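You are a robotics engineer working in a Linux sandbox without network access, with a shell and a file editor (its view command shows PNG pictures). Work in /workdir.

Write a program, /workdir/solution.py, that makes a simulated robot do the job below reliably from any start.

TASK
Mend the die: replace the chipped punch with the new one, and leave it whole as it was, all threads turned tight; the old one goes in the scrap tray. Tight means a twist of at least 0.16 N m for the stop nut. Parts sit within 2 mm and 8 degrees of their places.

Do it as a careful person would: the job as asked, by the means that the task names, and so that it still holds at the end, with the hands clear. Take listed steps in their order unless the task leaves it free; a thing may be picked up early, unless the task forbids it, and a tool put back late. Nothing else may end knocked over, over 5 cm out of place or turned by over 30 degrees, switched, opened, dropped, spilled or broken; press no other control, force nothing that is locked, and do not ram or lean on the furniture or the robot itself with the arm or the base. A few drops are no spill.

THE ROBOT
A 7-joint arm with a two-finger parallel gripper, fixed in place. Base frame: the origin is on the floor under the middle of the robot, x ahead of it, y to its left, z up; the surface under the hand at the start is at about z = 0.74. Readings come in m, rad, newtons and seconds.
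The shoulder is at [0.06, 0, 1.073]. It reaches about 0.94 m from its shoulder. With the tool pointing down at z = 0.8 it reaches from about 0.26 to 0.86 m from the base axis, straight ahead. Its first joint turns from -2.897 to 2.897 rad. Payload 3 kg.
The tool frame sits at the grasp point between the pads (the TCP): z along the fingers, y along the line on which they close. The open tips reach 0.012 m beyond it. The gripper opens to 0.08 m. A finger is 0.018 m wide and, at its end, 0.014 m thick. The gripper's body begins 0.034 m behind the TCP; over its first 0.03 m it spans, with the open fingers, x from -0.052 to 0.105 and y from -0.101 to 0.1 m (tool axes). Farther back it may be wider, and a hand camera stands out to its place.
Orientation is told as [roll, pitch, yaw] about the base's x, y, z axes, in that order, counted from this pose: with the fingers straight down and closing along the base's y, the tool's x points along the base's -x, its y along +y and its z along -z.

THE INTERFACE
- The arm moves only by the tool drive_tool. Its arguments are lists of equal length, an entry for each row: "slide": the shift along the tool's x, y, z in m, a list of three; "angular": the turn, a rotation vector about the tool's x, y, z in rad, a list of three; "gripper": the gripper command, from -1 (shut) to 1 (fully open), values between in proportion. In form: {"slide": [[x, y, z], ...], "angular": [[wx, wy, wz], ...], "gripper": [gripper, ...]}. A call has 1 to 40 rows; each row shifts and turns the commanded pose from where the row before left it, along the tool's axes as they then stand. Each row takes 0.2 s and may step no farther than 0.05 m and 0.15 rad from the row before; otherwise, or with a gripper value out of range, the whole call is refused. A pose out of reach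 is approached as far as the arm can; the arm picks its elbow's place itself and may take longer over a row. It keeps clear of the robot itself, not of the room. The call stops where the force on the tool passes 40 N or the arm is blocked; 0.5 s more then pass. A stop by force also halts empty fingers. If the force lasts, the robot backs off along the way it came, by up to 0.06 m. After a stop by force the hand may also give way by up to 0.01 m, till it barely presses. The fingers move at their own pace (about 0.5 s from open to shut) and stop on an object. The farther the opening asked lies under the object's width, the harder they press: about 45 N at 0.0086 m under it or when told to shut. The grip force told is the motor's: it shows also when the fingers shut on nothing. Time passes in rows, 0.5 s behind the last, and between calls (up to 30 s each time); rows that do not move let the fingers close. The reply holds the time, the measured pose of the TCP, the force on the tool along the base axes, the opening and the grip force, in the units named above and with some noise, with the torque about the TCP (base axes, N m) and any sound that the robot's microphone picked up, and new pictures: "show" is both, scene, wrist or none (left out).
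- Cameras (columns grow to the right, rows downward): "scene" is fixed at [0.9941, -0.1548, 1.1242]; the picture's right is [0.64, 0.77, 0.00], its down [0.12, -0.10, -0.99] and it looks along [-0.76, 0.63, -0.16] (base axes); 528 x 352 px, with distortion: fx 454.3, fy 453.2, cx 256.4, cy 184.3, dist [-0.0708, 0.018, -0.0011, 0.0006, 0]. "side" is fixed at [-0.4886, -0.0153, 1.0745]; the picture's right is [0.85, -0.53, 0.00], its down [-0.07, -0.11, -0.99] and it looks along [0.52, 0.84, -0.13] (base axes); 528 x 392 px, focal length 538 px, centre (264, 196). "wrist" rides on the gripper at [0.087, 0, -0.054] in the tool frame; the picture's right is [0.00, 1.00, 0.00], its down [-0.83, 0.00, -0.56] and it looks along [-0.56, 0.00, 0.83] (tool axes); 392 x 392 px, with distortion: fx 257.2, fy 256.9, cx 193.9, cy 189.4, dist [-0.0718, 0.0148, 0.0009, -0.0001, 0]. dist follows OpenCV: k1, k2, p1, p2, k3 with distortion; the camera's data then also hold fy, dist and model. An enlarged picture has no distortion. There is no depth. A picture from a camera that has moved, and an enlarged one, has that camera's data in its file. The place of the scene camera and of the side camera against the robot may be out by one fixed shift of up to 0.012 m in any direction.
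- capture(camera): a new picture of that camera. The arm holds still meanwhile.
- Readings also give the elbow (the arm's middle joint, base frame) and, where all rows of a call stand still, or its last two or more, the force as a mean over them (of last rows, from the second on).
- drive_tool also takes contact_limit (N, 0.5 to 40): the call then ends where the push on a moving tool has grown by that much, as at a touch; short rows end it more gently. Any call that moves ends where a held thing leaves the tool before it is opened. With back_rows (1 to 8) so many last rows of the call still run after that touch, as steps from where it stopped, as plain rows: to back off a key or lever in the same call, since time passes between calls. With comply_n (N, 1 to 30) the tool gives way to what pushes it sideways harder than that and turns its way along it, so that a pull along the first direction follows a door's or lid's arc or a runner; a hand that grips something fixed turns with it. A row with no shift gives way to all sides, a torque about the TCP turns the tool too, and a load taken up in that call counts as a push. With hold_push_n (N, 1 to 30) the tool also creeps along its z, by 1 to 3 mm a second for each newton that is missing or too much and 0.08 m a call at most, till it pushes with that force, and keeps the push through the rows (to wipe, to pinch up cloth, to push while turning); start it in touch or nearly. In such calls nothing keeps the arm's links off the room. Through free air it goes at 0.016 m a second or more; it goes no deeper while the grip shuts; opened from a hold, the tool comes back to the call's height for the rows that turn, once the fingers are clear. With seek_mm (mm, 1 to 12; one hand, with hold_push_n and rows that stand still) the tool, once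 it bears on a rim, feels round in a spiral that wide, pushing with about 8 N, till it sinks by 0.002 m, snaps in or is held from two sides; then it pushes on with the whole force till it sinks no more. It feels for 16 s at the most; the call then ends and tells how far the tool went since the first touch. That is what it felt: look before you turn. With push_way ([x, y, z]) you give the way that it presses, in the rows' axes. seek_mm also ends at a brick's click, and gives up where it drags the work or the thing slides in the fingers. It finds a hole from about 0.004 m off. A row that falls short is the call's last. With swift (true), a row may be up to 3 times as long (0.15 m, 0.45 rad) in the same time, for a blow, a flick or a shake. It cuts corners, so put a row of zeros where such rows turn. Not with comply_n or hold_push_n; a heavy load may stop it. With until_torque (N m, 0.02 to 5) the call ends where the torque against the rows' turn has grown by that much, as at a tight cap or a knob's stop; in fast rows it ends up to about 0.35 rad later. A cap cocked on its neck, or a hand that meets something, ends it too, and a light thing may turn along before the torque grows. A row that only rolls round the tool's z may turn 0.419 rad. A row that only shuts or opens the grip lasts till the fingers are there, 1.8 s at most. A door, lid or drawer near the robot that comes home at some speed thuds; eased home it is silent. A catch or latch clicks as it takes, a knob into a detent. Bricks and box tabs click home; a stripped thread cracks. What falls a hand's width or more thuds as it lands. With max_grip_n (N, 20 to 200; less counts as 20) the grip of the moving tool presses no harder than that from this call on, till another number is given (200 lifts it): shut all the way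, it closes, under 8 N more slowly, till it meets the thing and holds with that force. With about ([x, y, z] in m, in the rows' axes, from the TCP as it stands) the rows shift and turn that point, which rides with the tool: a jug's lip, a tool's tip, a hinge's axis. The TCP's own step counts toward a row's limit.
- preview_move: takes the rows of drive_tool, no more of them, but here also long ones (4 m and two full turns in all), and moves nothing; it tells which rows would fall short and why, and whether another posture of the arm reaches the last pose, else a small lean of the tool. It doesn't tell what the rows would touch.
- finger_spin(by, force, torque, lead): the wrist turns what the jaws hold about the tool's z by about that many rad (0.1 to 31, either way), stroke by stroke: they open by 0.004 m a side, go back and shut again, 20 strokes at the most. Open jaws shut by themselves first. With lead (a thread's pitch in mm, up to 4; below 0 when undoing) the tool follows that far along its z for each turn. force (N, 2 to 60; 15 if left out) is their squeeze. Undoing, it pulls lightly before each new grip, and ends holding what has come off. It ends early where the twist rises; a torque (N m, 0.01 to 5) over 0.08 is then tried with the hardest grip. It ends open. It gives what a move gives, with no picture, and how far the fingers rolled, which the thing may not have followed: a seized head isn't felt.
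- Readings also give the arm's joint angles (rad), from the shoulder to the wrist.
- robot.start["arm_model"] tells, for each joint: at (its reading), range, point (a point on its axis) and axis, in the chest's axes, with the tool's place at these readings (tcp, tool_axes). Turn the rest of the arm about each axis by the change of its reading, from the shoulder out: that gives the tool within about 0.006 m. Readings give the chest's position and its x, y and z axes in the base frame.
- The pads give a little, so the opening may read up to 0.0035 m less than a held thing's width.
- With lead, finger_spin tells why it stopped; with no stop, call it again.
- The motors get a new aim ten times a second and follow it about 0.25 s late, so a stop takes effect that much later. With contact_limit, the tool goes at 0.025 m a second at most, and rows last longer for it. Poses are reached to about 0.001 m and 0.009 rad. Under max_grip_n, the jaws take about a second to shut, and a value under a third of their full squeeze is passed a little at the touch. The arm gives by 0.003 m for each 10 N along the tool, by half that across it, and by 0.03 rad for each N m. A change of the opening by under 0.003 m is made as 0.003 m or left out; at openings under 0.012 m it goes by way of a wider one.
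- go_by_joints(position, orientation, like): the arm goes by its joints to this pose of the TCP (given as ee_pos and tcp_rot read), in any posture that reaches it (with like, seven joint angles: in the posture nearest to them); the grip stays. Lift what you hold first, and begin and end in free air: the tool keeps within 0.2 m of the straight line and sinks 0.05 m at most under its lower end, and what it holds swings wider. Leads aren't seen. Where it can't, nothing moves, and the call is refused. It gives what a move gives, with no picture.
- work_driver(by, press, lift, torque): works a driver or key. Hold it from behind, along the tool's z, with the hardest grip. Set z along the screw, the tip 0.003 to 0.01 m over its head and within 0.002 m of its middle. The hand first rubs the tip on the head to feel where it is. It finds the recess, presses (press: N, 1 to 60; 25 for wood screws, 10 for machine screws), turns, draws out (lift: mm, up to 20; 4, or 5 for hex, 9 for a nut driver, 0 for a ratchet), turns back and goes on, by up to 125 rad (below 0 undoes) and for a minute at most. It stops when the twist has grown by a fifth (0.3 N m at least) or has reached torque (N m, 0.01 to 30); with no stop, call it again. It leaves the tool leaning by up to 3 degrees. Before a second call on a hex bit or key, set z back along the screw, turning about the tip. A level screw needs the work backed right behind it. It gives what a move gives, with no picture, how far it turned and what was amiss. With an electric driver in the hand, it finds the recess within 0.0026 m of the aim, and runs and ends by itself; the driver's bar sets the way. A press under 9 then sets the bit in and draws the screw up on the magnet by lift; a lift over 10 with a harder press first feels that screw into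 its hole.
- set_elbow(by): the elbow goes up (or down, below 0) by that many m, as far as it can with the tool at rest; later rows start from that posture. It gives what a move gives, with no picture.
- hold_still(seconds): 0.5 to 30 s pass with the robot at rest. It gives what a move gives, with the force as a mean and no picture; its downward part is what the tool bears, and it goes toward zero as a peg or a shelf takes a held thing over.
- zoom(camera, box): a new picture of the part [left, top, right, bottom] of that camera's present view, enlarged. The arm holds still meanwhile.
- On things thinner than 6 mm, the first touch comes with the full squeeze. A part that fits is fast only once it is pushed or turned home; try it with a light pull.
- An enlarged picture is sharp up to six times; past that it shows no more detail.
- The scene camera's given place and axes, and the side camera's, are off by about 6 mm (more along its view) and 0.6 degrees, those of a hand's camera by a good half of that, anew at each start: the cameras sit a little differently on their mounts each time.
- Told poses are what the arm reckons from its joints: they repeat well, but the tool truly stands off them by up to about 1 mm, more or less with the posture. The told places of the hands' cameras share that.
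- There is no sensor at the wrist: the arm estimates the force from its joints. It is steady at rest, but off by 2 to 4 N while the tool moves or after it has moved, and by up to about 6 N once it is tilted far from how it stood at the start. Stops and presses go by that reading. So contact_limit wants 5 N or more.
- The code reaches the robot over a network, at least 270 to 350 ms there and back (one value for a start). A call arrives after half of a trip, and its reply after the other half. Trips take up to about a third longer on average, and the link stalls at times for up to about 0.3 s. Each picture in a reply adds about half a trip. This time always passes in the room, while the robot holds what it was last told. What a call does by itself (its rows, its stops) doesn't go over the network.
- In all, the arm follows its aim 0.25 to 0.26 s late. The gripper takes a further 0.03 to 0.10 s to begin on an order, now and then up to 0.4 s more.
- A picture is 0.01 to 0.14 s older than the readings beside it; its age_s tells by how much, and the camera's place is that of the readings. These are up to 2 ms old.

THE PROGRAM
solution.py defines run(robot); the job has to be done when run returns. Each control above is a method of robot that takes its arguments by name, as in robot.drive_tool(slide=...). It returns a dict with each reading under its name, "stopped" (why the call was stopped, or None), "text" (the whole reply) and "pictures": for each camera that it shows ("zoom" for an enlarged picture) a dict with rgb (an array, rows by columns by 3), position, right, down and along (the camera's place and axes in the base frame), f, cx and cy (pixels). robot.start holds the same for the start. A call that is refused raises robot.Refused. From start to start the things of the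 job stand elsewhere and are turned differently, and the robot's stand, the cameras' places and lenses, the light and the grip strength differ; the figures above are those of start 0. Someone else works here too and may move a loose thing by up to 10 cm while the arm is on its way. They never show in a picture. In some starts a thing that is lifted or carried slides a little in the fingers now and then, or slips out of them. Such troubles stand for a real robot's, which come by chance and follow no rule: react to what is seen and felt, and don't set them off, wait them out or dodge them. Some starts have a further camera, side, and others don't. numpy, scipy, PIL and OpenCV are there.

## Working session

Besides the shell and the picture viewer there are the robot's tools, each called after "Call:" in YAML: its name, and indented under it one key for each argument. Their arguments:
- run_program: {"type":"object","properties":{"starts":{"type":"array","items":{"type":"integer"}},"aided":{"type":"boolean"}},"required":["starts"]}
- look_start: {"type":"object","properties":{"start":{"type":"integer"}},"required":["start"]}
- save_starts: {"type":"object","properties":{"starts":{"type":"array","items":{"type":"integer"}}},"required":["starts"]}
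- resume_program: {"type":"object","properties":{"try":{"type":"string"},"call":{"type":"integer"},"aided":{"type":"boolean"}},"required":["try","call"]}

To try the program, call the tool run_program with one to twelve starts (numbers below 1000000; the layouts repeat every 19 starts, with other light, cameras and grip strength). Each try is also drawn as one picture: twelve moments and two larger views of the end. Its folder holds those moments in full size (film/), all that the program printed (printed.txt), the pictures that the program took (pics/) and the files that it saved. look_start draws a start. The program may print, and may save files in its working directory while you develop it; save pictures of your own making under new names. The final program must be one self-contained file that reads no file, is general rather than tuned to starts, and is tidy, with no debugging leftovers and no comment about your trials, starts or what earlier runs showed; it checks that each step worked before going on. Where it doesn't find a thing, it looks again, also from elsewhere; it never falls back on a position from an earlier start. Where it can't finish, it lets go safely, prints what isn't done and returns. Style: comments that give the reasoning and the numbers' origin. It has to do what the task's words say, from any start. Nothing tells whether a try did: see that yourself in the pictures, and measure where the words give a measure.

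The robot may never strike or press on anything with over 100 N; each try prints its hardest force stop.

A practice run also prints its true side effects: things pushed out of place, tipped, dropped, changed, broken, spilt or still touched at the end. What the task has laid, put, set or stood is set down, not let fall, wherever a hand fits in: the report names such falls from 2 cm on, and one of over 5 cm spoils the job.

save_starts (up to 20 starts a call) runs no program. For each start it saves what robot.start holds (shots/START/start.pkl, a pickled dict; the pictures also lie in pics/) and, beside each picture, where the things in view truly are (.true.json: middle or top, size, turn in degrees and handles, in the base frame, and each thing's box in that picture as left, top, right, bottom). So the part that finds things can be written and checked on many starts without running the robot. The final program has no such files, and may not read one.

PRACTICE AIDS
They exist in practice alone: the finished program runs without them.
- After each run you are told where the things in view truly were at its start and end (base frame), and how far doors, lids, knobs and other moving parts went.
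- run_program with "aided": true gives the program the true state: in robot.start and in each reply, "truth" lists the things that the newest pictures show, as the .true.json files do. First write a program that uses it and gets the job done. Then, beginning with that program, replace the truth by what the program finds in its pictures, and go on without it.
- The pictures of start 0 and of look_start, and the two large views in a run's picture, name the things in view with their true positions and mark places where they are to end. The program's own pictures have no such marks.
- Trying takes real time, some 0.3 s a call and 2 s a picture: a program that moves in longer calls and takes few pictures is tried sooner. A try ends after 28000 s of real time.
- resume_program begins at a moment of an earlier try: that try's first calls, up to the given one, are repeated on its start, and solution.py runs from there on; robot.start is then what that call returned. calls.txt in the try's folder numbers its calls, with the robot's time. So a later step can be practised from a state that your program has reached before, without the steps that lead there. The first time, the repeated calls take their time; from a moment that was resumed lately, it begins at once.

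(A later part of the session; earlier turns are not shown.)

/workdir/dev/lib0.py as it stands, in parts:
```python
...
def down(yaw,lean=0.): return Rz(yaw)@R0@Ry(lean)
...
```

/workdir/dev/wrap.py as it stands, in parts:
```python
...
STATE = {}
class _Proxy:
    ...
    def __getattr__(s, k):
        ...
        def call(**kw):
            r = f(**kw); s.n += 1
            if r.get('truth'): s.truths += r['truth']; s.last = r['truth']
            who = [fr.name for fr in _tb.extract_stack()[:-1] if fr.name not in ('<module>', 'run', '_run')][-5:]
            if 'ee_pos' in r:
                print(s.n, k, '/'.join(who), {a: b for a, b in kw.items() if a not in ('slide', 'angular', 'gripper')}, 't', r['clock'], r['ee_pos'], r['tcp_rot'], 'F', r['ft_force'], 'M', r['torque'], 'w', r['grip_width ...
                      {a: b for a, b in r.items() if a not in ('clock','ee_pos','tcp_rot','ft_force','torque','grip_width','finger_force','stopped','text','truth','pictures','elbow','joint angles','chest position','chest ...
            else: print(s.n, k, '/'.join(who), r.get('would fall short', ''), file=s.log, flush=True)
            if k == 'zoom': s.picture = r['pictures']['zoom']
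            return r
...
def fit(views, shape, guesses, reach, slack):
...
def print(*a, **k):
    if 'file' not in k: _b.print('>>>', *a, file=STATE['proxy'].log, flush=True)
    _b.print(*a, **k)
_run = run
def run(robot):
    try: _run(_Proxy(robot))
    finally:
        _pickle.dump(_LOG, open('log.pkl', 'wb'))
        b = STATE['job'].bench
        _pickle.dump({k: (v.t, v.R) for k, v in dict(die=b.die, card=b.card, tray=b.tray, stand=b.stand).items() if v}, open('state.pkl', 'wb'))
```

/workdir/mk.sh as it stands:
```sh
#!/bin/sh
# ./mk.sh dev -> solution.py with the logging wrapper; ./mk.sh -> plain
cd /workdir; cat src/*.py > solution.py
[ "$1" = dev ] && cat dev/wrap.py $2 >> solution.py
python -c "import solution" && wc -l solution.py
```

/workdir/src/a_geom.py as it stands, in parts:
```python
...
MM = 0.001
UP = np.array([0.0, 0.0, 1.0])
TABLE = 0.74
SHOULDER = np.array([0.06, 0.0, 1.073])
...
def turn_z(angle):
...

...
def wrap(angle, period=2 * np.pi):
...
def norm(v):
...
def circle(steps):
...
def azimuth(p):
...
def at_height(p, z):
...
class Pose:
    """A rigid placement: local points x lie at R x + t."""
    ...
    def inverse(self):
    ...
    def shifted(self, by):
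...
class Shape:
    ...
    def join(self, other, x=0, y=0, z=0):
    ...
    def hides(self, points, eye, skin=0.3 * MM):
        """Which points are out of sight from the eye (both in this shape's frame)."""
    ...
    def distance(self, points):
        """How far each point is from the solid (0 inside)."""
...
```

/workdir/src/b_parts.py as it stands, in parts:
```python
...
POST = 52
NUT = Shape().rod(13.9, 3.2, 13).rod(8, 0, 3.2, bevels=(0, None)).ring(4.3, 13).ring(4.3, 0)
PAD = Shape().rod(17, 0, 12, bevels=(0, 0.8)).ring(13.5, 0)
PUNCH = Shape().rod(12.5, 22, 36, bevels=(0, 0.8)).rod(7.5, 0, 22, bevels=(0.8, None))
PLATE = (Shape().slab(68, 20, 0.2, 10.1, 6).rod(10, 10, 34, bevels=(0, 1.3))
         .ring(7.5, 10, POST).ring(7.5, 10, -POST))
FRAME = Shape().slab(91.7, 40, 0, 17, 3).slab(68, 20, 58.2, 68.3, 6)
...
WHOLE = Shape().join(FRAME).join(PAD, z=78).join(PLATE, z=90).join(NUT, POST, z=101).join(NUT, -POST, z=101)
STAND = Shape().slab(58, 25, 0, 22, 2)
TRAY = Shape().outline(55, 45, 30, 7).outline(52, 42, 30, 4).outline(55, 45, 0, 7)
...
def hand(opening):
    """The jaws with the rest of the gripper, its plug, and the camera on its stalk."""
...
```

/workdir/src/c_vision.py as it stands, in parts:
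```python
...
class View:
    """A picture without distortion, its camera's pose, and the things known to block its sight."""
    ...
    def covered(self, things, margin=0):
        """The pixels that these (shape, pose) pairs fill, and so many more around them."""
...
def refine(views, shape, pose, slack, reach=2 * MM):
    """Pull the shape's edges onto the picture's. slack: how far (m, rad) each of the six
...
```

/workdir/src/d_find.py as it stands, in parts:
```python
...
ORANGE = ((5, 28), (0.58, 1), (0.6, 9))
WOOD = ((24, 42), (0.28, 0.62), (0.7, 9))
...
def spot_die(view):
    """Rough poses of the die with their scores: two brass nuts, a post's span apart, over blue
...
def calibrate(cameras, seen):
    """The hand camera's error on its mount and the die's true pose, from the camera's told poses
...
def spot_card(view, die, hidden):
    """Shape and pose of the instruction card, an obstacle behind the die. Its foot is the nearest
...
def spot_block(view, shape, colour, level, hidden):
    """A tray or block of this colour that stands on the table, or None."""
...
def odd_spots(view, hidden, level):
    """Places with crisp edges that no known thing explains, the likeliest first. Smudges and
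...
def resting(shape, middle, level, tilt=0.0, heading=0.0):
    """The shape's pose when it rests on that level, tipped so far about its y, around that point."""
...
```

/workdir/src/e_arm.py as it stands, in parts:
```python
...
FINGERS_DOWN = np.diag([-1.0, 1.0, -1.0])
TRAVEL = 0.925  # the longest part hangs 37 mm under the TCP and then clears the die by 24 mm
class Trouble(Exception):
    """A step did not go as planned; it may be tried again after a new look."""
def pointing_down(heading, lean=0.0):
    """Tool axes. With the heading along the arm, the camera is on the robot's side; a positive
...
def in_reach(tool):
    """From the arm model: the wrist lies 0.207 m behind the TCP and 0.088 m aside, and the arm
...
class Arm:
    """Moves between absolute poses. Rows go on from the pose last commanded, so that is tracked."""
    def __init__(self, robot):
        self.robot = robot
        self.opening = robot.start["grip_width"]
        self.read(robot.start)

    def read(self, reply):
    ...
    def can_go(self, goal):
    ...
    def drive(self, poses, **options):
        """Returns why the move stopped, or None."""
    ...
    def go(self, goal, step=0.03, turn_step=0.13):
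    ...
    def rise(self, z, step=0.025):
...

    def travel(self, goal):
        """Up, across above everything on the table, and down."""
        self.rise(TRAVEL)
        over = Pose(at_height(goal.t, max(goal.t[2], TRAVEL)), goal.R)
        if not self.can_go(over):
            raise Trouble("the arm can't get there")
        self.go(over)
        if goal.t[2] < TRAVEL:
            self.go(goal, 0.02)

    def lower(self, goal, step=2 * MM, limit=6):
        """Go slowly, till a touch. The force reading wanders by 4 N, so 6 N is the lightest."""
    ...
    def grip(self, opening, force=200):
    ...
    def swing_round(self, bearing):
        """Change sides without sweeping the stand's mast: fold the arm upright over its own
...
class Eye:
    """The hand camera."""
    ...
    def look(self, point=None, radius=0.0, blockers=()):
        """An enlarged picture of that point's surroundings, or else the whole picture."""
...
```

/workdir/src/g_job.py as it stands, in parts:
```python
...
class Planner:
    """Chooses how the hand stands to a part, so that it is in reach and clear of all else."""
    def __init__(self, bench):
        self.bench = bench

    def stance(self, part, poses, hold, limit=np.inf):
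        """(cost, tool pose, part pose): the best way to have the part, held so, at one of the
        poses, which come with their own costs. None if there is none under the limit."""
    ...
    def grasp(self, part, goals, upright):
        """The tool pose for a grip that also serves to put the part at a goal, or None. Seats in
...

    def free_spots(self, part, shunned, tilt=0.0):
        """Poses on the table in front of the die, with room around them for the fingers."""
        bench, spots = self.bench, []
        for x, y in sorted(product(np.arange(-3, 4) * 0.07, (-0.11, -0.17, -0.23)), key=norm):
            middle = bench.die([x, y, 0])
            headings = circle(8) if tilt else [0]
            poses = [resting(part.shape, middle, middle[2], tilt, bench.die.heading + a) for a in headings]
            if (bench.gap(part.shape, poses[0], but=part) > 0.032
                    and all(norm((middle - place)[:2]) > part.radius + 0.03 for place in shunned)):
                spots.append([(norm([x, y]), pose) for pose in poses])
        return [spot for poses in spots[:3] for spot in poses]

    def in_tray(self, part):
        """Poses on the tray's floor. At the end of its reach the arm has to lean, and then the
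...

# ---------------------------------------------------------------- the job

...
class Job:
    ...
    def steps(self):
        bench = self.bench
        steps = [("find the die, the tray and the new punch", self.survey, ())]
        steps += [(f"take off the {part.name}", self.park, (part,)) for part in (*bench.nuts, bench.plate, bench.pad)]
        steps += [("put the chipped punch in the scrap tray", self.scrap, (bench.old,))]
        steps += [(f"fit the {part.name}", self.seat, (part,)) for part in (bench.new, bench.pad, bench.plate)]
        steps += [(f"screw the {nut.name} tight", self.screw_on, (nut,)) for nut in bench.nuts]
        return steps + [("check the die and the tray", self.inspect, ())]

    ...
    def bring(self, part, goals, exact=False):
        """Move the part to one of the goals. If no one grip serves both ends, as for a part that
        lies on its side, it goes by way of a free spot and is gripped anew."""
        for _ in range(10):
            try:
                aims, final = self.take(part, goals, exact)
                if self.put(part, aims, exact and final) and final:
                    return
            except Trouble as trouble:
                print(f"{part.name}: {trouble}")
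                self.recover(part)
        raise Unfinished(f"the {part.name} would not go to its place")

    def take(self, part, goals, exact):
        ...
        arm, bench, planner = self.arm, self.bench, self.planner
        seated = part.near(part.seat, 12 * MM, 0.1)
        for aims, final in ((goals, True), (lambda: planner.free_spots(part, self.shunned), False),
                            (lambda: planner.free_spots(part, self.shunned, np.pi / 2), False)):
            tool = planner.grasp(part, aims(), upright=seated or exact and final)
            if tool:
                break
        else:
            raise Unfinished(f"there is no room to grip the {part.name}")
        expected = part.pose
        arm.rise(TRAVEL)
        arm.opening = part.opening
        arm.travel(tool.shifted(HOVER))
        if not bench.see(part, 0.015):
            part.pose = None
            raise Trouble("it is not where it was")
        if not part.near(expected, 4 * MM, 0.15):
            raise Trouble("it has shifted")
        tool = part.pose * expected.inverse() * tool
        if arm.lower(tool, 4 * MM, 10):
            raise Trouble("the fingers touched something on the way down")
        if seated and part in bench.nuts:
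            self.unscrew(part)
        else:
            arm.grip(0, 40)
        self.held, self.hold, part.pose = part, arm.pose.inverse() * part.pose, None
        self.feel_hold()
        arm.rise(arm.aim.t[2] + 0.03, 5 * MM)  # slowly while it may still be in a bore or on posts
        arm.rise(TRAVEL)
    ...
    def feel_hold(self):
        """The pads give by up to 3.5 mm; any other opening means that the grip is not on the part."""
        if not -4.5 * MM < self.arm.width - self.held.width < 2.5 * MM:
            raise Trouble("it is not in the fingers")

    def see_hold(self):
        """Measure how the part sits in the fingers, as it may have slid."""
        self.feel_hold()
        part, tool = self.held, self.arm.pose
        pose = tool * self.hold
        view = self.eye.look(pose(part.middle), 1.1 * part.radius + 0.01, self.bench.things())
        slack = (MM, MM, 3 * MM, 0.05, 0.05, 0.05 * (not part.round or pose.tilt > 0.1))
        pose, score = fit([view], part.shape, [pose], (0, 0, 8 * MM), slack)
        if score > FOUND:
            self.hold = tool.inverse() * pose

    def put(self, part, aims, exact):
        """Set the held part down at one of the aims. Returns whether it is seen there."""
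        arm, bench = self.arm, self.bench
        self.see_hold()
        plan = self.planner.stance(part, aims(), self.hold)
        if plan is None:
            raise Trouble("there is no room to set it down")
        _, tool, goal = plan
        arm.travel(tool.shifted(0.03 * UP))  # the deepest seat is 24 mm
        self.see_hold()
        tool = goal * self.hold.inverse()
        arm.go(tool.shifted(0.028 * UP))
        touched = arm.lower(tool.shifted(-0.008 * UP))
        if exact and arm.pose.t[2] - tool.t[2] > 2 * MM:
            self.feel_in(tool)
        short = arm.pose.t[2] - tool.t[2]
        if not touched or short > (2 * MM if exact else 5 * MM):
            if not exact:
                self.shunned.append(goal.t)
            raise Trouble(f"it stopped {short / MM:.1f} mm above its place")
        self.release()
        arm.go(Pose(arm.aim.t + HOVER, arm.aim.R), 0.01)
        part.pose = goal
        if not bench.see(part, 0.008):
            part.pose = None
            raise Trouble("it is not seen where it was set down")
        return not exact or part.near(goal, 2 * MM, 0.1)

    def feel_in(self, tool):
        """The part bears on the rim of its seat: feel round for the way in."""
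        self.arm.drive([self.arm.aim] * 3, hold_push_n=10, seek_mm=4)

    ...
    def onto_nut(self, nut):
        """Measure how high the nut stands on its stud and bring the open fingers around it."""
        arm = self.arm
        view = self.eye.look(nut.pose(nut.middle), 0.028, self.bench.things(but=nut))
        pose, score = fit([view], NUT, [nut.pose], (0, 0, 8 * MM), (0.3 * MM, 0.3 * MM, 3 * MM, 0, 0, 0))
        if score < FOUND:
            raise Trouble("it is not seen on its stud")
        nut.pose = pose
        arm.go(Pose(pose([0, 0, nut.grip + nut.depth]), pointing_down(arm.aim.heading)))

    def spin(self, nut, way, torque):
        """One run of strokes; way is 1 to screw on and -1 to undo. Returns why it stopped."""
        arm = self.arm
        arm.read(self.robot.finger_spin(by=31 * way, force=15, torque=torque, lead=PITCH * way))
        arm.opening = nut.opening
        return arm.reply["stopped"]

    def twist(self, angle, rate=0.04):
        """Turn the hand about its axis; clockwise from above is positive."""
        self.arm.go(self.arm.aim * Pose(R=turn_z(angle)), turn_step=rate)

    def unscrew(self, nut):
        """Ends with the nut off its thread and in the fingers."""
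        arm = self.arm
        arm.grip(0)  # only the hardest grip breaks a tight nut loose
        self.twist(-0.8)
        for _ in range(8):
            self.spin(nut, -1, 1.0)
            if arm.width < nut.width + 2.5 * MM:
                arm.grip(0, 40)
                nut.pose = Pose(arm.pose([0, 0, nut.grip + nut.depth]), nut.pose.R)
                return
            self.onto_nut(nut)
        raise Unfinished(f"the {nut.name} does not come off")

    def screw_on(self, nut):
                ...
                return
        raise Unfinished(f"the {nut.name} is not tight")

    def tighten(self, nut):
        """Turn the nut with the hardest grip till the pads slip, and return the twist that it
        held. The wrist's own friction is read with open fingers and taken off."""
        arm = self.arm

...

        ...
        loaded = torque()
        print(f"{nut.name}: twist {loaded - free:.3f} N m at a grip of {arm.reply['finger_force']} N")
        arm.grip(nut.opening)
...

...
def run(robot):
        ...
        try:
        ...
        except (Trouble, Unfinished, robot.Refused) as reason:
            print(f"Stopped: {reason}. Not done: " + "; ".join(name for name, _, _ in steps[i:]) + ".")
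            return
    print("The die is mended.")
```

View /workdir/pics/a.png

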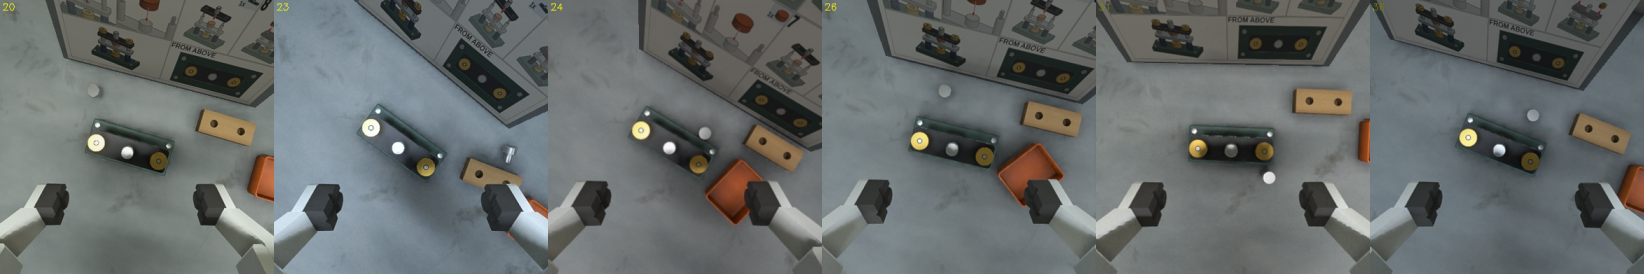

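```bash
cd /workdir && grep -h "unscrew/grip/drive {'max_grip_n': 200" runs/016_*/trace.txt | sed 's/.* w /w /' | head; python - <<'E'
s=open('src/e_arm.py').read()
s=s.replace('''        self.opening = robot.start["grip_width"]
''','''        self.opening = robot.start["grip_width"]
        self.held = self.hold = None  # the part in the fingers, and its pose in the tool frame
''')
s=s.replace('''    def travel(self, goal):
        """Up, across above everything on the table, and down."""
        self.rise(TRAVEL)
        over = Pose(at_height(goal.t, max(goal.t[2], TRAVEL)), goal.R)
        if not self.can_go(over):
            raise Trouble("the arm can't get there")
        self.go(over)
        if goal.t[2] < TRAVEL:
            self.go(goal, 0.02)
''','''    def travel(self, goal, down=True):
        """Up, across above everything on the table, and down."""
        self.rise(TRAVEL)
        over = Pose(at_height(goal.t, max(goal.t[2], TRAVEL)), goal.R)
        if not self.can_go(over):
            raise Trouble("the arm can't get there")
        self.go(over)
        if down and goal.t[2] < TRAVEL:
            self.go(goal, 0.02)
''')
open('src/e_arm.py','w').write(s)
E
cat > src/f_bench.py <<'E'


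# ---------------------------------------------------------------- the bench: what is where

HOVER = 0.045 * UP  # from here the camera sees a part whole, just ahead of the fingertips
FOUND = 0.55  # a part's edges agree by 0.7 to 0.9 where it is, and under 0.5 elsewhere


class Unfinished(Exception):
    """The job can't be carried on."""


class Part:
    """A loose part. The pads take it across `width`, at the height `grip` on its axis, with that
    point `depth` beyond the TCP. `home` is its place on the die (x, z; all in mm), and `tilts`
    are the other ways it can lie on a table."""

    def __init__(self, name, shape, home, width, grip, depth, tilts, turns=24):
        self.name, self.shape, self.tilts = name, shape, tilts
        self.home = Pose([home[0] * MM, 0, home[1] * MM])
        self.width, self.grip, self.depth = width * MM, grip * MM, depth * MM
        self.opening = self.width + 12 * MM
        self.turns = [Pose(R=turn_z(a)) for a in circle(turns)]  # those that leave it the same
        self.round = turns > 2
        self.middle = (shape.points.min(0) + shape.points.max(0)) / 2
        self.radius = float(np.linalg.norm(shape.points - self.middle, axis=1).max())
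        self.pose = None  # None while it is held or lost

    def hold(self, lean, depth, spin):
        """The part's pose in the tool frame, for a hand that leans so far from its axis."""
        R = pointing_down(spin, lean).T
        return Pose([0, 0, depth] - R @ [0, 0, self.grip], R)

    def apart(self, a, b):
        """Distance and angle between two poses of the part."""
        off = a.inverse() * b
        askew = 0 if self.round else abs(wrap(off.heading, np.pi))
        return np.array([norm(off(self.middle) - self.middle), max(off.tilt, askew)])

    def near(self, pose, gap, angle):
        return self.pose is not None and all(self.apart(pose, self.pose) < (gap, angle))


class Bench:
    """Finds the things on the table and keeps track of them."""

    def __init__(self, robot, arm, eye):
        self.robot, self.arm, self.eye = robot, arm, eye
        self.die = self.card = self.tray = self.stand = None
        # Each depth leaves the fingertips, 12 mm beyond the TCP, 1.5 to 3 mm above what is below.
        self.nuts = [Part(name, NUT, (x, 101), 27.8, 8, 5.5, (np.pi, np.pi / 2))
                     for name, x in (("left nut", -POST), ("right nut", POST))]
        self.plate = Part("shank plate", PLATE, (0, 90), 20, 24, 1, (np.pi / 2, 2.0), turns=2)
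        self.pad = Part("backing pad", PAD, (0, 78), 34, 6, 8, (np.pi, np.pi / 2))
        self.old, self.new = (Part(name, PUNCH, (0, 46), 25, 29, 8, (1.4, np.pi))
                              for name in ("chipped punch", "new punch"))
        self.parts = [*self.nuts, self.plate, self.pad, self.old, self.new]

    def seat(self, part):
        return self.die * part.home

    def things(self, but=None):
        """Shape and pose of all that is known to be on the table."""
        pairs = [(FRAME, self.die), self.card or (None, None), (TRAY, self.tray), (STAND, self.stand)]
        pairs += [(part.shape, part.pose) for part in self.parts if part is not but]
        return [pair for pair in pairs if pair[1] is not None]

    def load(self):
        """Shape and pose of what is in the fingers, as a list like that of the things."""
        arm = self.arm
        return [(arm.held.shape, arm.pose * arm.hold)] if arm.held else []

    def gap(self, shape, pose, but=None):
        """The least distance from the shape to anything on the table."""
        gaps = [1.0]
        for other, where in self.things(but):
            relative = where.inverse() * pose
            gaps.append(other.distance(relative(shape.points[::3])).min())
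            if len(other.points) and gaps[-1] < 0.05:
                gaps.append(shape.distance(relative.inverse()(other.points[::2])).min())
        return min(gaps)

    def view_from(self, point, distance, sides, slant):
        """Bring the camera to look at the point, from the first of these sides (headings from the
        arm's own) that the arm can manage. Returns whether there was one."""
        for side in sides:
            tool = self.eye.stance(point, distance, azimuth(point) + side, slant)
            if in_reach(tool) and self.gap(hand(80), tool) > 0.015 and self.arm.can_go(tool):
                self.arm.rise(TRAVEL)
                if not self.arm.held:
                    self.arm.opening = 0.08  # wide open, the fingers hide the least
                self.arm.travel(tool)
                return True
        return False

    # ---- the die

    def find_die(self):
        for guess in self.die_guesses():
            point = guess([0, 0, 0.06])
            if not self.view_from(point, 0.36, [0], 0.6):
                self.arm.swing_round(azimuth(point))
                self.view_from(point, 0.36, [0], 0.6)
            for _, rough in spot_die(self.eye.look())[:3]:
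                view = self.eye.look(rough([0, 0, 0.06]), 0.14)
                guesses = [rough * Pose(R=turn_z(a)) for a in np.arange(-0.3, 0.31, 0.06)]
                pose, score = fit([view], WHOLE, guesses, (0.02, 0.02, 0), (0.01, 0.01, 0.01, 0.02, 0.02, 0.06))
                if score > 0.65 and self.measure_die(Pose(at_height(pose.t, TABLE), turn_z(pose.heading))):
                    return
        raise Unfinished("the die was not found")

    def die_guesses(self):
        """Where the cameras show it at the start, and then the table's sectors one by one."""
        guesses = [guess for picture in self.robot.start["pictures"].values() for guess in spot_die(View(picture))]
        tried = []
        for _, pose in sorted(guesses, key=lambda guess: -guess[0]):
            if len(tried) < 4 and all(norm(pose.t - place) > 0.1 for place in tried):
                tried.append(pose.t)
                yield pose
        for bearing in (0, 0.55, 1.1, 1.65, -0.55, -1.1, -1.65):
            yield Pose(at_height(SHOULDER + 0.7 * turn_z(bearing)[:, 0], TABLE))

    def measure_die(self, rough):
        """Close views from all round give the die to a few tenths of a millimetre, and the
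        camera's error on its mount with it. The flat view is the one that fixes heights."""
        cameras, seen = [], []
        for side, slant in ((-1.2, 0.6), (0, 1.0), (0, 0.6), (1.6, 0.6), (3.1, 0.6)):
            if self.view_from(rough([0, 0, 0.1]), 0.17, [side], slant):
                view = self.eye.look(rough([0, 0, 0.08]), 0.1)
                pose, score = fit([view], WHOLE, [rough], (0.014, 0.014, 0.01), [0.01] * 3 + [0.03] * 3)
                if score > 0.65:
                    cameras.append(view.told)
                    seen.append(pose)
        if len(seen) < 3:
            return False
        self.eye.mount, self.die = calibrate(cameras, seen)
        for part in self.parts[:-1]:
            part.pose = self.seat(part)
        return True

    def sight_die(self):
        """The arm's reckoning errs by a millimetre, differently in each posture. Returns the shift
        from the die's known pose to where it appears from the present one."""
        view = self.eye.look(self.die([0, 0, 0.08]), 0.085, self.things()[1:] + self.load())
        pose, score = fit([view], FRAME, [self.die], (3 * MM, 3 * MM, 0), (2 * MM, 2 * MM, MM, 0.003, 0.003, 0.01))
        if score < FOUND:
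            raise Trouble("the die is not seen")
        return pose * self.die.inverse()

    # ---- the loose things

    def survey(self):
        """A whole picture, and the pixels in it that the hand hides. Updates tray and stand."""
        view = self.eye.look(blockers=self.load())
        hidden = view.covered(view.blockers, 5)
        self.card = self.card or spot_card(view, self.die, hidden | view.covered(self.things(), 3))
        behind = hidden | view.covered([self.card] if self.card else [])
        self.tray = spot_block(view, TRAY, ORANGE, self.die.t[2], behind) or self.tray
        self.stand = spot_block(view, STAND, WOOD, self.die.t[2], behind) or self.stand
        return view, hidden

    def surveys(self, centre):
        """Views of the table from the centre outward; what they miss may show from aside. Leaning
        the hand outward (side 3.1) lets the camera look straight down at full reach."""
        shifts = sorted(product((0, 0.25, -0.25, 0.5, -0.5), (0, -0.2)), key=norm)
        stances = [(shift, (3.1, 2.4, 1.6, 0), 0) for shift in shifts]
        stances[4:4] = [((0, 0), [side], 0.5) for side in (3.1, 1.6, 0, -1.5)]
        for shift, sides, slant in stances:
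            if self.view_from(at_height(centre + self.die.R[:, :2] @ shift, self.die.t[2]), 0.38, sides, slant):
                yield self.survey()

    def find_tray(self, centre):
        self.tray = None
        for _ in self.surveys(centre):
            if self.tray:
                return
        raise Unfinished("the scrap tray was not found")

    def strays(self, view, hidden, height):
        """Places in the view where something unknown seems to be, about so high above the table."""
        return odd_spots(view, hidden | view.covered(self.things(), 3), self.die.t[2] + height)

    def search(self, part, centre):
        """Find a part whose place is not known."""
        part.pose, level = None, self.die.t[2]
        for view, hidden in self.surveys(centre):
            for spot in self.strays(view, hidden, part.middle[2])[:4]:
                close = self.eye.look(spot, part.radius + 0.022, self.things())
                for tilt in (0, *part.tilts):
                    headings = [0] if part.round and np.sin(tilt) < 0.1 else circle(24)
                    guesses = [resting(part.shape, spot, level, tilt, self.die.heading + a) for a in headings]
                    pose, score = fit([close], part.shape, guesses, (0.02, 0.02, 0), self.slack(part, guesses[0]))
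                    if score > FOUND:
                        part.pose = pose
                        return
        raise Unfinished(f"the {part.name} was not found")

    @staticmethod
    def slack(part, pose):
        """The freedoms of a part that rests on something: its height is known, and so is its tilt
        if it stands flat."""
        if np.sin(pose.tilt) > 0.05:
            return 0.005, 0.005, 0.001, 0.1, 0.1, 0.1
        return 0.005, 0.005, 0.0002, 0, 0, 0 if part.round else 0.1

    def see(self, part, reach):
        """Take the part's pose anew, if it is within reach of where it was thought to be."""
        view = self.eye.look(part.pose(part.middle), 1.1 * part.radius + reach, self.things(but=part))
        pose, score = fit([view], part.shape, [part.pose], (reach, reach, 0), self.slack(part, part.pose))
        part.pose = pose if score > FOUND else None
        if part.pose is None:
            raise Trouble("it is not where it should be")
E
python - <<'E'
s=open('/workdir/src/g_job.py').read()
a=s.index('# ---------------------------------------------------------------- the job')
head=s[:a]
head=head.replace('''    def free_spots(self, part, shunned, tilt=0.0):''','''    def place(self, part, goals, hold):
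        """(tool pose, part pose) at a goal, or None. A part that sits high in the fingers is let
        go a little above it."""
        for lift in np.array([0, 1.5, 3, 5]) * MM:
            best = self.stance(part, [(cost, pose.shifted(lift * UP)) for cost, pose in goals], hold)
            if best:
                return best[1].shifted(-lift * UP), best[2].shifted(-lift * UP)
        return None

    def free_spots(self, part, tilt=0.0):''')
head=head.replace("for place in shunned)","for place in self.shunned)")
head=head.replace('''        self.bench = bench

    def stance''','''        self.bench = bench
        self.shunned = []  # spots on the table that turned out not to be bare

    def stance''')
open('/workdir/src/g_plan.py','w').write(head.rstrip()+"\n")
import os; os.remove('/workdir/src/g_job.py')
E
cat > src/h_job.py <<'E'


# ---------------------------------------------------------------- the job

PITCH = 1.25  # mm a turn: 8.7 mm of thread in the seven turns that a nut takes
THREAD_START = 7.2 * MM  # how far above its seat a loose nut rests on its stud
TIGHT = 0.16


class Job:
    def __init__(self, robot):
        self.robot = robot
        self.arm = Arm(robot)
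        self.eye = Eye(robot, self.arm)
        self.bench = Bench(robot, self.arm, self.eye)
        self.planner = Planner(self.bench)

    def steps(self):
        bench = self.bench
        steps = [("find the die, the tray and the new punch", self.survey, ())]
        steps += [(f"take off the {part.name}", self.park, (part,)) for part in (*bench.nuts, bench.plate, bench.pad)]
        steps += [("put the chipped punch in the scrap tray", self.scrap, (bench.old,))]
        steps += [(f"fit the {part.name}", self.seat, (part,)) for part in (bench.new, bench.pad, bench.plate)]
        steps += [(f"screw the {nut.name} tight", self.screw_on, (nut,)) for nut in bench.nuts]
        return steps + [("check the die and the tray", self.inspect, ())]

    def survey(self):
        bench = self.bench
        bench.find_die()
        bench.search(bench.new, bench.die([0, 0.03, 0]))
        if bench.tray is None:
            bench.find_tray(bench.die([0, 0.03, 0]))

    def park(self, part):
        self.bring(part, lambda: self.planner.free_spots(part))

    def scrap(self, part):
        self.bring(part, lambda: self.planner.in_tray(part))

    def seat(self, part, above=0.0):
        self.bring(part, lambda: [(0, self.bench.seat(part).shifted(above * UP))], exact=True)

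    # ---- moving a part

    def bring(self, part, goals, exact=False):
        """Move the part to one of the goals. If no one grip serves both ends, as for a part that
        lies on its side, it goes by way of a free spot and is gripped anew."""
        arm, planner = self.arm, self.planner
        ways = [goals, lambda: planner.free_spots(part), lambda: planner.free_spots(part, np.pi / 2)]
        last_seen, tries = self.bench.die.t, 0
        for _ in range(12):
            try:
                if not arm.held:
                    if part.pose is None:
                        self.bench.search(part, last_seen)
                    self.take(part, ways, exact)
                    tries = 0
                # A grip that has failed twice, or that is askew for a seat, is given up.
                tries += 1
                if self.put(part, ways, exact, tries > 2):
                    return
            except Trouble as trouble:
                print(f"{part.name}: {trouble}")
                last_seen = arm.pose.t
                self.withdraw()
        raise Unfinished(f"the {part.name} would not go to its place")

    def take(self, part, ways, exact):
        """Pick the part up, with a grip that serves the first of the ways that it can."""
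        arm, bench = self.arm, self.bench
        seated = part.near(bench.seat(part), 12 * MM, 0.1)
        grasps = (self.planner.grasp(part, way(), seated or exact and way is ways[0]) for way in ways)
        tool, expected = next(filter(None, grasps), None), part.pose
        if tool is None:
            raise Unfinished(f"there is no room to grip the {part.name}")
        arm.rise(TRAVEL)
        arm.opening = part.opening
        arm.travel(tool.shifted(HOVER))
        bench.see(part, 0.015)
        if not part.near(expected, 4 * MM, 0.15):
            raise Trouble("it has shifted")
        if arm.lower(part.pose * expected.inverse() * tool, 4 * MM, 10):
            raise Trouble("the fingers touched something on the way down")
        if seated and part in bench.nuts:
            self.unscrew(part)
        else:
            arm.grip(0, 40)
        arm.held, arm.hold, part.pose = part, arm.pose.inverse() * part.pose, None
        self.see_hold()
        arm.rise(arm.aim.t[2] + 0.03, 5 * MM)  # slowly while it may still be in a bore or on posts
        arm.rise(TRAVEL)

    def holding(self):
        """The pads give by up to 3.5 mm; any other opening means that the grip is not on the part."""
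        return self.arm.held and -4.5 * MM < self.arm.width - self.arm.held.width < 2.5 * MM

    def see_hold(self):
        """Measure how the part sits in the fingers, as it may have slid."""
        arm, part = self.arm, self.arm.held
        if not self.holding():
            raise Trouble("it is not in the fingers")
        pose = arm.pose * arm.hold
        view = self.eye.look(pose(part.middle), 1.1 * part.radius + 0.01, self.bench.things())
        spin = 0.05 * (not part.round or pose.tilt > 0.1)
        seen, score = fit([view], part.shape, [pose], (0, 0, 8 * MM), (MM, MM, 3 * MM, 0.05, 0.05, spin))
        if score > FOUND and any(part.apart(pose, seen) > (1.5 * MM, 0.05)):
            arm.hold = arm.pose.inverse() * seen
        elif score > FOUND:
            # One picture tells depth only to a millimetre, so a smaller change is taken as sideways.
            arm.hold = arm.pose.inverse() * refine([view], part.shape, pose, (MM, MM, 0, 0, 0, spin), MM)

    def put(self, part, ways, exact, give_up):
        """Set the held part down. Returns whether it is seen at its goal."""
        arm, bench = self.arm, self.bench
        self.see_hold()
        askew = exact and (Pose(R=FINGERS_DOWN) * arm.hold).tilt > 0.12
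        for way in ways[1:] if give_up or askew else ways:
            plan = self.planner.place(part, way(), arm.hold)
            if plan:
                break
        else:
            raise Unfinished(f"there is no room to set the {part.name} down")
        tool, goal = plan
        exact &= way is ways[0]
        arm.travel(tool, down=False)
        if not exact:
            self.check_spot(part, goal)
        arm.go(tool.shifted(0.03 * UP), 0.02)  # the deepest seat is 24 mm
        self.see_hold()
        if exact:
            goal = bench.sight_die() * goal
        tool = goal * arm.hold.inverse()
        arm.go(tool.shifted(0.028 * UP))
        touched = arm.lower(tool.shifted(-0.008 * UP))
        if exact and arm.pose.t[2] - tool.t[2] > 2 * MM:
            self.feel_in(tool)
        short = arm.pose.t[2] - tool.t[2]
        if not touched or short > (2 * MM if exact else 6 * MM):
            raise Trouble(f"it stopped {short / MM:.1f} mm above its place")
        self.release()
        arm.go(arm.aim.shifted(HOVER), 0.01)
        part.pose = goal
        bench.see(part, 0.008)
        return way is ways[0] and (not exact or part.near(goal, 2 * MM, 0.1))

    def check_spot(self, part, goal):
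        """Things may have been moved since they were last seen: look before going down."""
        bench, tray = self.bench, self.bench.tray
        if norm(goal.t - tray.t) < 0.06:
            view = self.eye.look(tray.t, 0.1, [(FRAME, bench.die), *bench.load()])
            pose, score = fit([view], TRAY, [tray], (0.008, 0.008, 0), (0.01, 0.01, 0, 0, 0, 0.05))
            if score < FOUND or norm(pose.t - tray.t) > 0.008:
                bench.find_tray(tray.t)
                raise Trouble("the tray has been moved")
        elif any(norm((spot - goal.t)[:2]) < part.radius + 0.035 for spot in bench.strays(*bench.survey(), 0.015)):
            self.planner.shunned.append(goal.t)
            raise Trouble("the spot for it is not bare")

    def feel_in(self, tool):
        """The part bears on the rim of its seat: feel round for the way in."""
        self.arm.drive([self.arm.aim] * 3, hold_push_n=10, seek_mm=4)

    def release(self):
        arm, part = self.arm, self.arm.held
        part.pose, arm.held = arm.pose * arm.hold, None
        arm.grip(part.opening)

    def withdraw(self):
        """Back straight up from whatever went wrong."""
        arm = self.arm
        if arm.held and not self.holding():
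            part, arm.held = arm.held, None
            arm.grip(part.opening)
        arm.rise(min(arm.aim.t[2] + 0.03, TRAVEL), 5 * MM)
        arm.rise(TRAVEL)

    # ---- threads

    def onto_nut(self, nut):
        """Measure how high the nut stands on its stud and bring the open fingers around it."""
        arm = self.arm
        view = self.eye.look(nut.pose(nut.middle), 0.028, self.bench.things(but=nut))
        pose, score = fit([view], NUT, [nut.pose], (0, 0, 8 * MM), (0.3 * MM, 0.3 * MM, 3 * MM, 0, 0, 0))
        nut.pose = pose if score > FOUND else None
        if nut.pose is None:
            raise Trouble("it is not seen on its stud")
        arm.go(Pose(pose([0, 0, nut.grip + nut.depth]), pointing_down(arm.aim.heading)))

    def spin(self, nut, way, torque):
        """One run of strokes; way is 1 to screw on and -1 to undo. Returns why it stopped."""
        arm = self.arm
        arm.read(self.robot.finger_spin(by=31 * way, force=15, torque=torque, lead=PITCH * way))
        arm.opening = nut.opening
        return arm.reply["stopped"]

    def twist(self, angle, rate=0.04):
        """Turn the hand about its axis; clockwise from above is positive."""
        self.arm.go(self.arm.aim * Pose(R=turn_z(angle)), turn_step=rate)

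    def unscrew(self, nut):
        """Ends with the nut off its thread and in the fingers."""
        arm = self.arm
        arm.grip(0)  # only the hardest grip breaks a tight nut loose
        self.twist(-0.8)
        for _ in range(8):
            self.spin(nut, -1, 1.0)
            if arm.width < nut.width + 2.5 * MM:
                arm.grip(0, 40)
                nut.pose = Pose(arm.pose([0, 0, nut.grip + nut.depth]), nut.pose.R)
                return
            self.onto_nut(nut)
        raise Unfinished(f"the {nut.name} does not come off")

    def screw_on(self, nut):
        arm = self.arm
        self.seat(nut, THREAD_START)
        arm.lower(Pose(nut.pose([0, 0, nut.grip + nut.depth]), pointing_down(arm.aim.heading)), 4 * MM, 10)
        for _ in range(8):
            stop = self.spin(nut, 1, 0.25)
            self.onto_nut(nut)
            if stop and nut.near(self.bench.seat(nut), 2 * MM, 0.1) and self.tighten(nut) >= TIGHT + 0.02:
                arm.rise(TRAVEL)
                return
        raise Unfinished(f"the {nut.name} is not tight")

    def tighten(self, nut):
        """Turn the nut with the hardest grip till the pads slip, and return the twist that it
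        held. The wrist's own friction is read with open fingers and taken off."""
        arm = self.arm

        def torque():
            readings = []
            for _ in range(12):
                self.twist(0.04)
                readings.append(arm.reply["torque"][2])
            return np.mean(readings)

        centre = nut.pose([0, 0, nut.grip + nut.depth])
        arm.go(Pose(centre, pointing_down(azimuth(centre) + 2.6)))
        self.twist(0.1)
        free = torque()
        arm.grip(0)
        self.twist(1.5)
        loaded = torque()
        print(f"{nut.name}: twist {loaded - free:.3f} N m at a grip of {arm.reply['finger_force']} N")
        arm.grip(nut.opening)
        return loaded - free

    def inspect(self):
        self.arm.rise(TRAVEL + 0.05)


def run(robot):
    job = Job(robot)
    steps = job.steps()
    for i, (_, step, arguments) in enumerate(steps):
        try:
            step(*arguments)
        except (Trouble, Unfinished, robot.Refused) as reason:
            print(f"Stopped: {reason}. Not done: " + "; ".join(name for name, _, _ in steps[i:]) + ".")
            return
    print("The die is mended.")
E
python - <<'E'
s=open('/workdir/dev/wrap.py').read()
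s=s.replace("    _b.print(*a, **k)\n","    _b.print(*([str(a[0])[:90]] if 'file' not in k else a), **k)\n")
s=s.replace("""        _pickle.dump({k: (v.t, v.R) for k, v in dict(die=b.die, card=b.card, tray=b.tray, stand=b.stand).items() if v}, open('state.pkl', 'wb'))""",
"""        _pickle.dump({k: (v.t, v.R) for k, v in dict(die=b.die, card=b.card and b.card[1], tray=b.tray, stand=b.stand).items() if v}, open('state.pkl', 'wb'))
        _pickle.dump(_SNAPS, open('snaps.pkl', 'wb'))""")
s=s.replace("_run = run\n","""_SNAPS = []
def _snap(job, name):
    b, a = job.bench, job.arm
    P = lambda p: p and (p.t.tolist(), p.R.tolist())
    _SNAPS.append(dict(name=name, n=job.robot.n, die=P(b.die), tray=P(b.tray), stand=P(b.stand), card=b.card and ([x.tolist() for x in b.card[0].boxes[0]], P(b.card[1])),
                       parts=[P(p.pose) for p in b.parts], mount=P(job.eye.mount), grey=None if job.eye.grey is None else job.eye.grey.tolist(), opening=a.opening, told=P(job.eye.told),
                       held=b.parts.index(a.held) if a.held else None, hold=P(a.hold)))
    print('--- step', name, file=STATE['proxy'].log, flush=True)
_steps = Job.steps
def _stepped(self):
    def wrapf(name, f):
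        def g(*a): _snap(self, name); return f(*a)
        return g
    return [(name, wrapf(name, f), a) for name, f, a in _steps(self)]
Job.steps = _stepped
_run = run
""")
s=s.replace("if fr.name not in ('<module>', 'run', '_run')][-5:]","if fr.name not in ('<module>', 'run', '_run', 'g', '_logged', 'look', 'drive', 'bring')][-4:]")
open('/workdir/dev/wrap.py','w').write(s)
E
./mk.sh dev
```

```text
w 0.027 44.5 None {}
w 0.0271 43.9 None {}
w 0.0271 44.5 None {}
w 0.0271 39.9 None {}
w 0.0271 42.6 None {}
w 0.0272 38.0 None {}
w 0.0272 38.2 None {}
1349 solution.py
```

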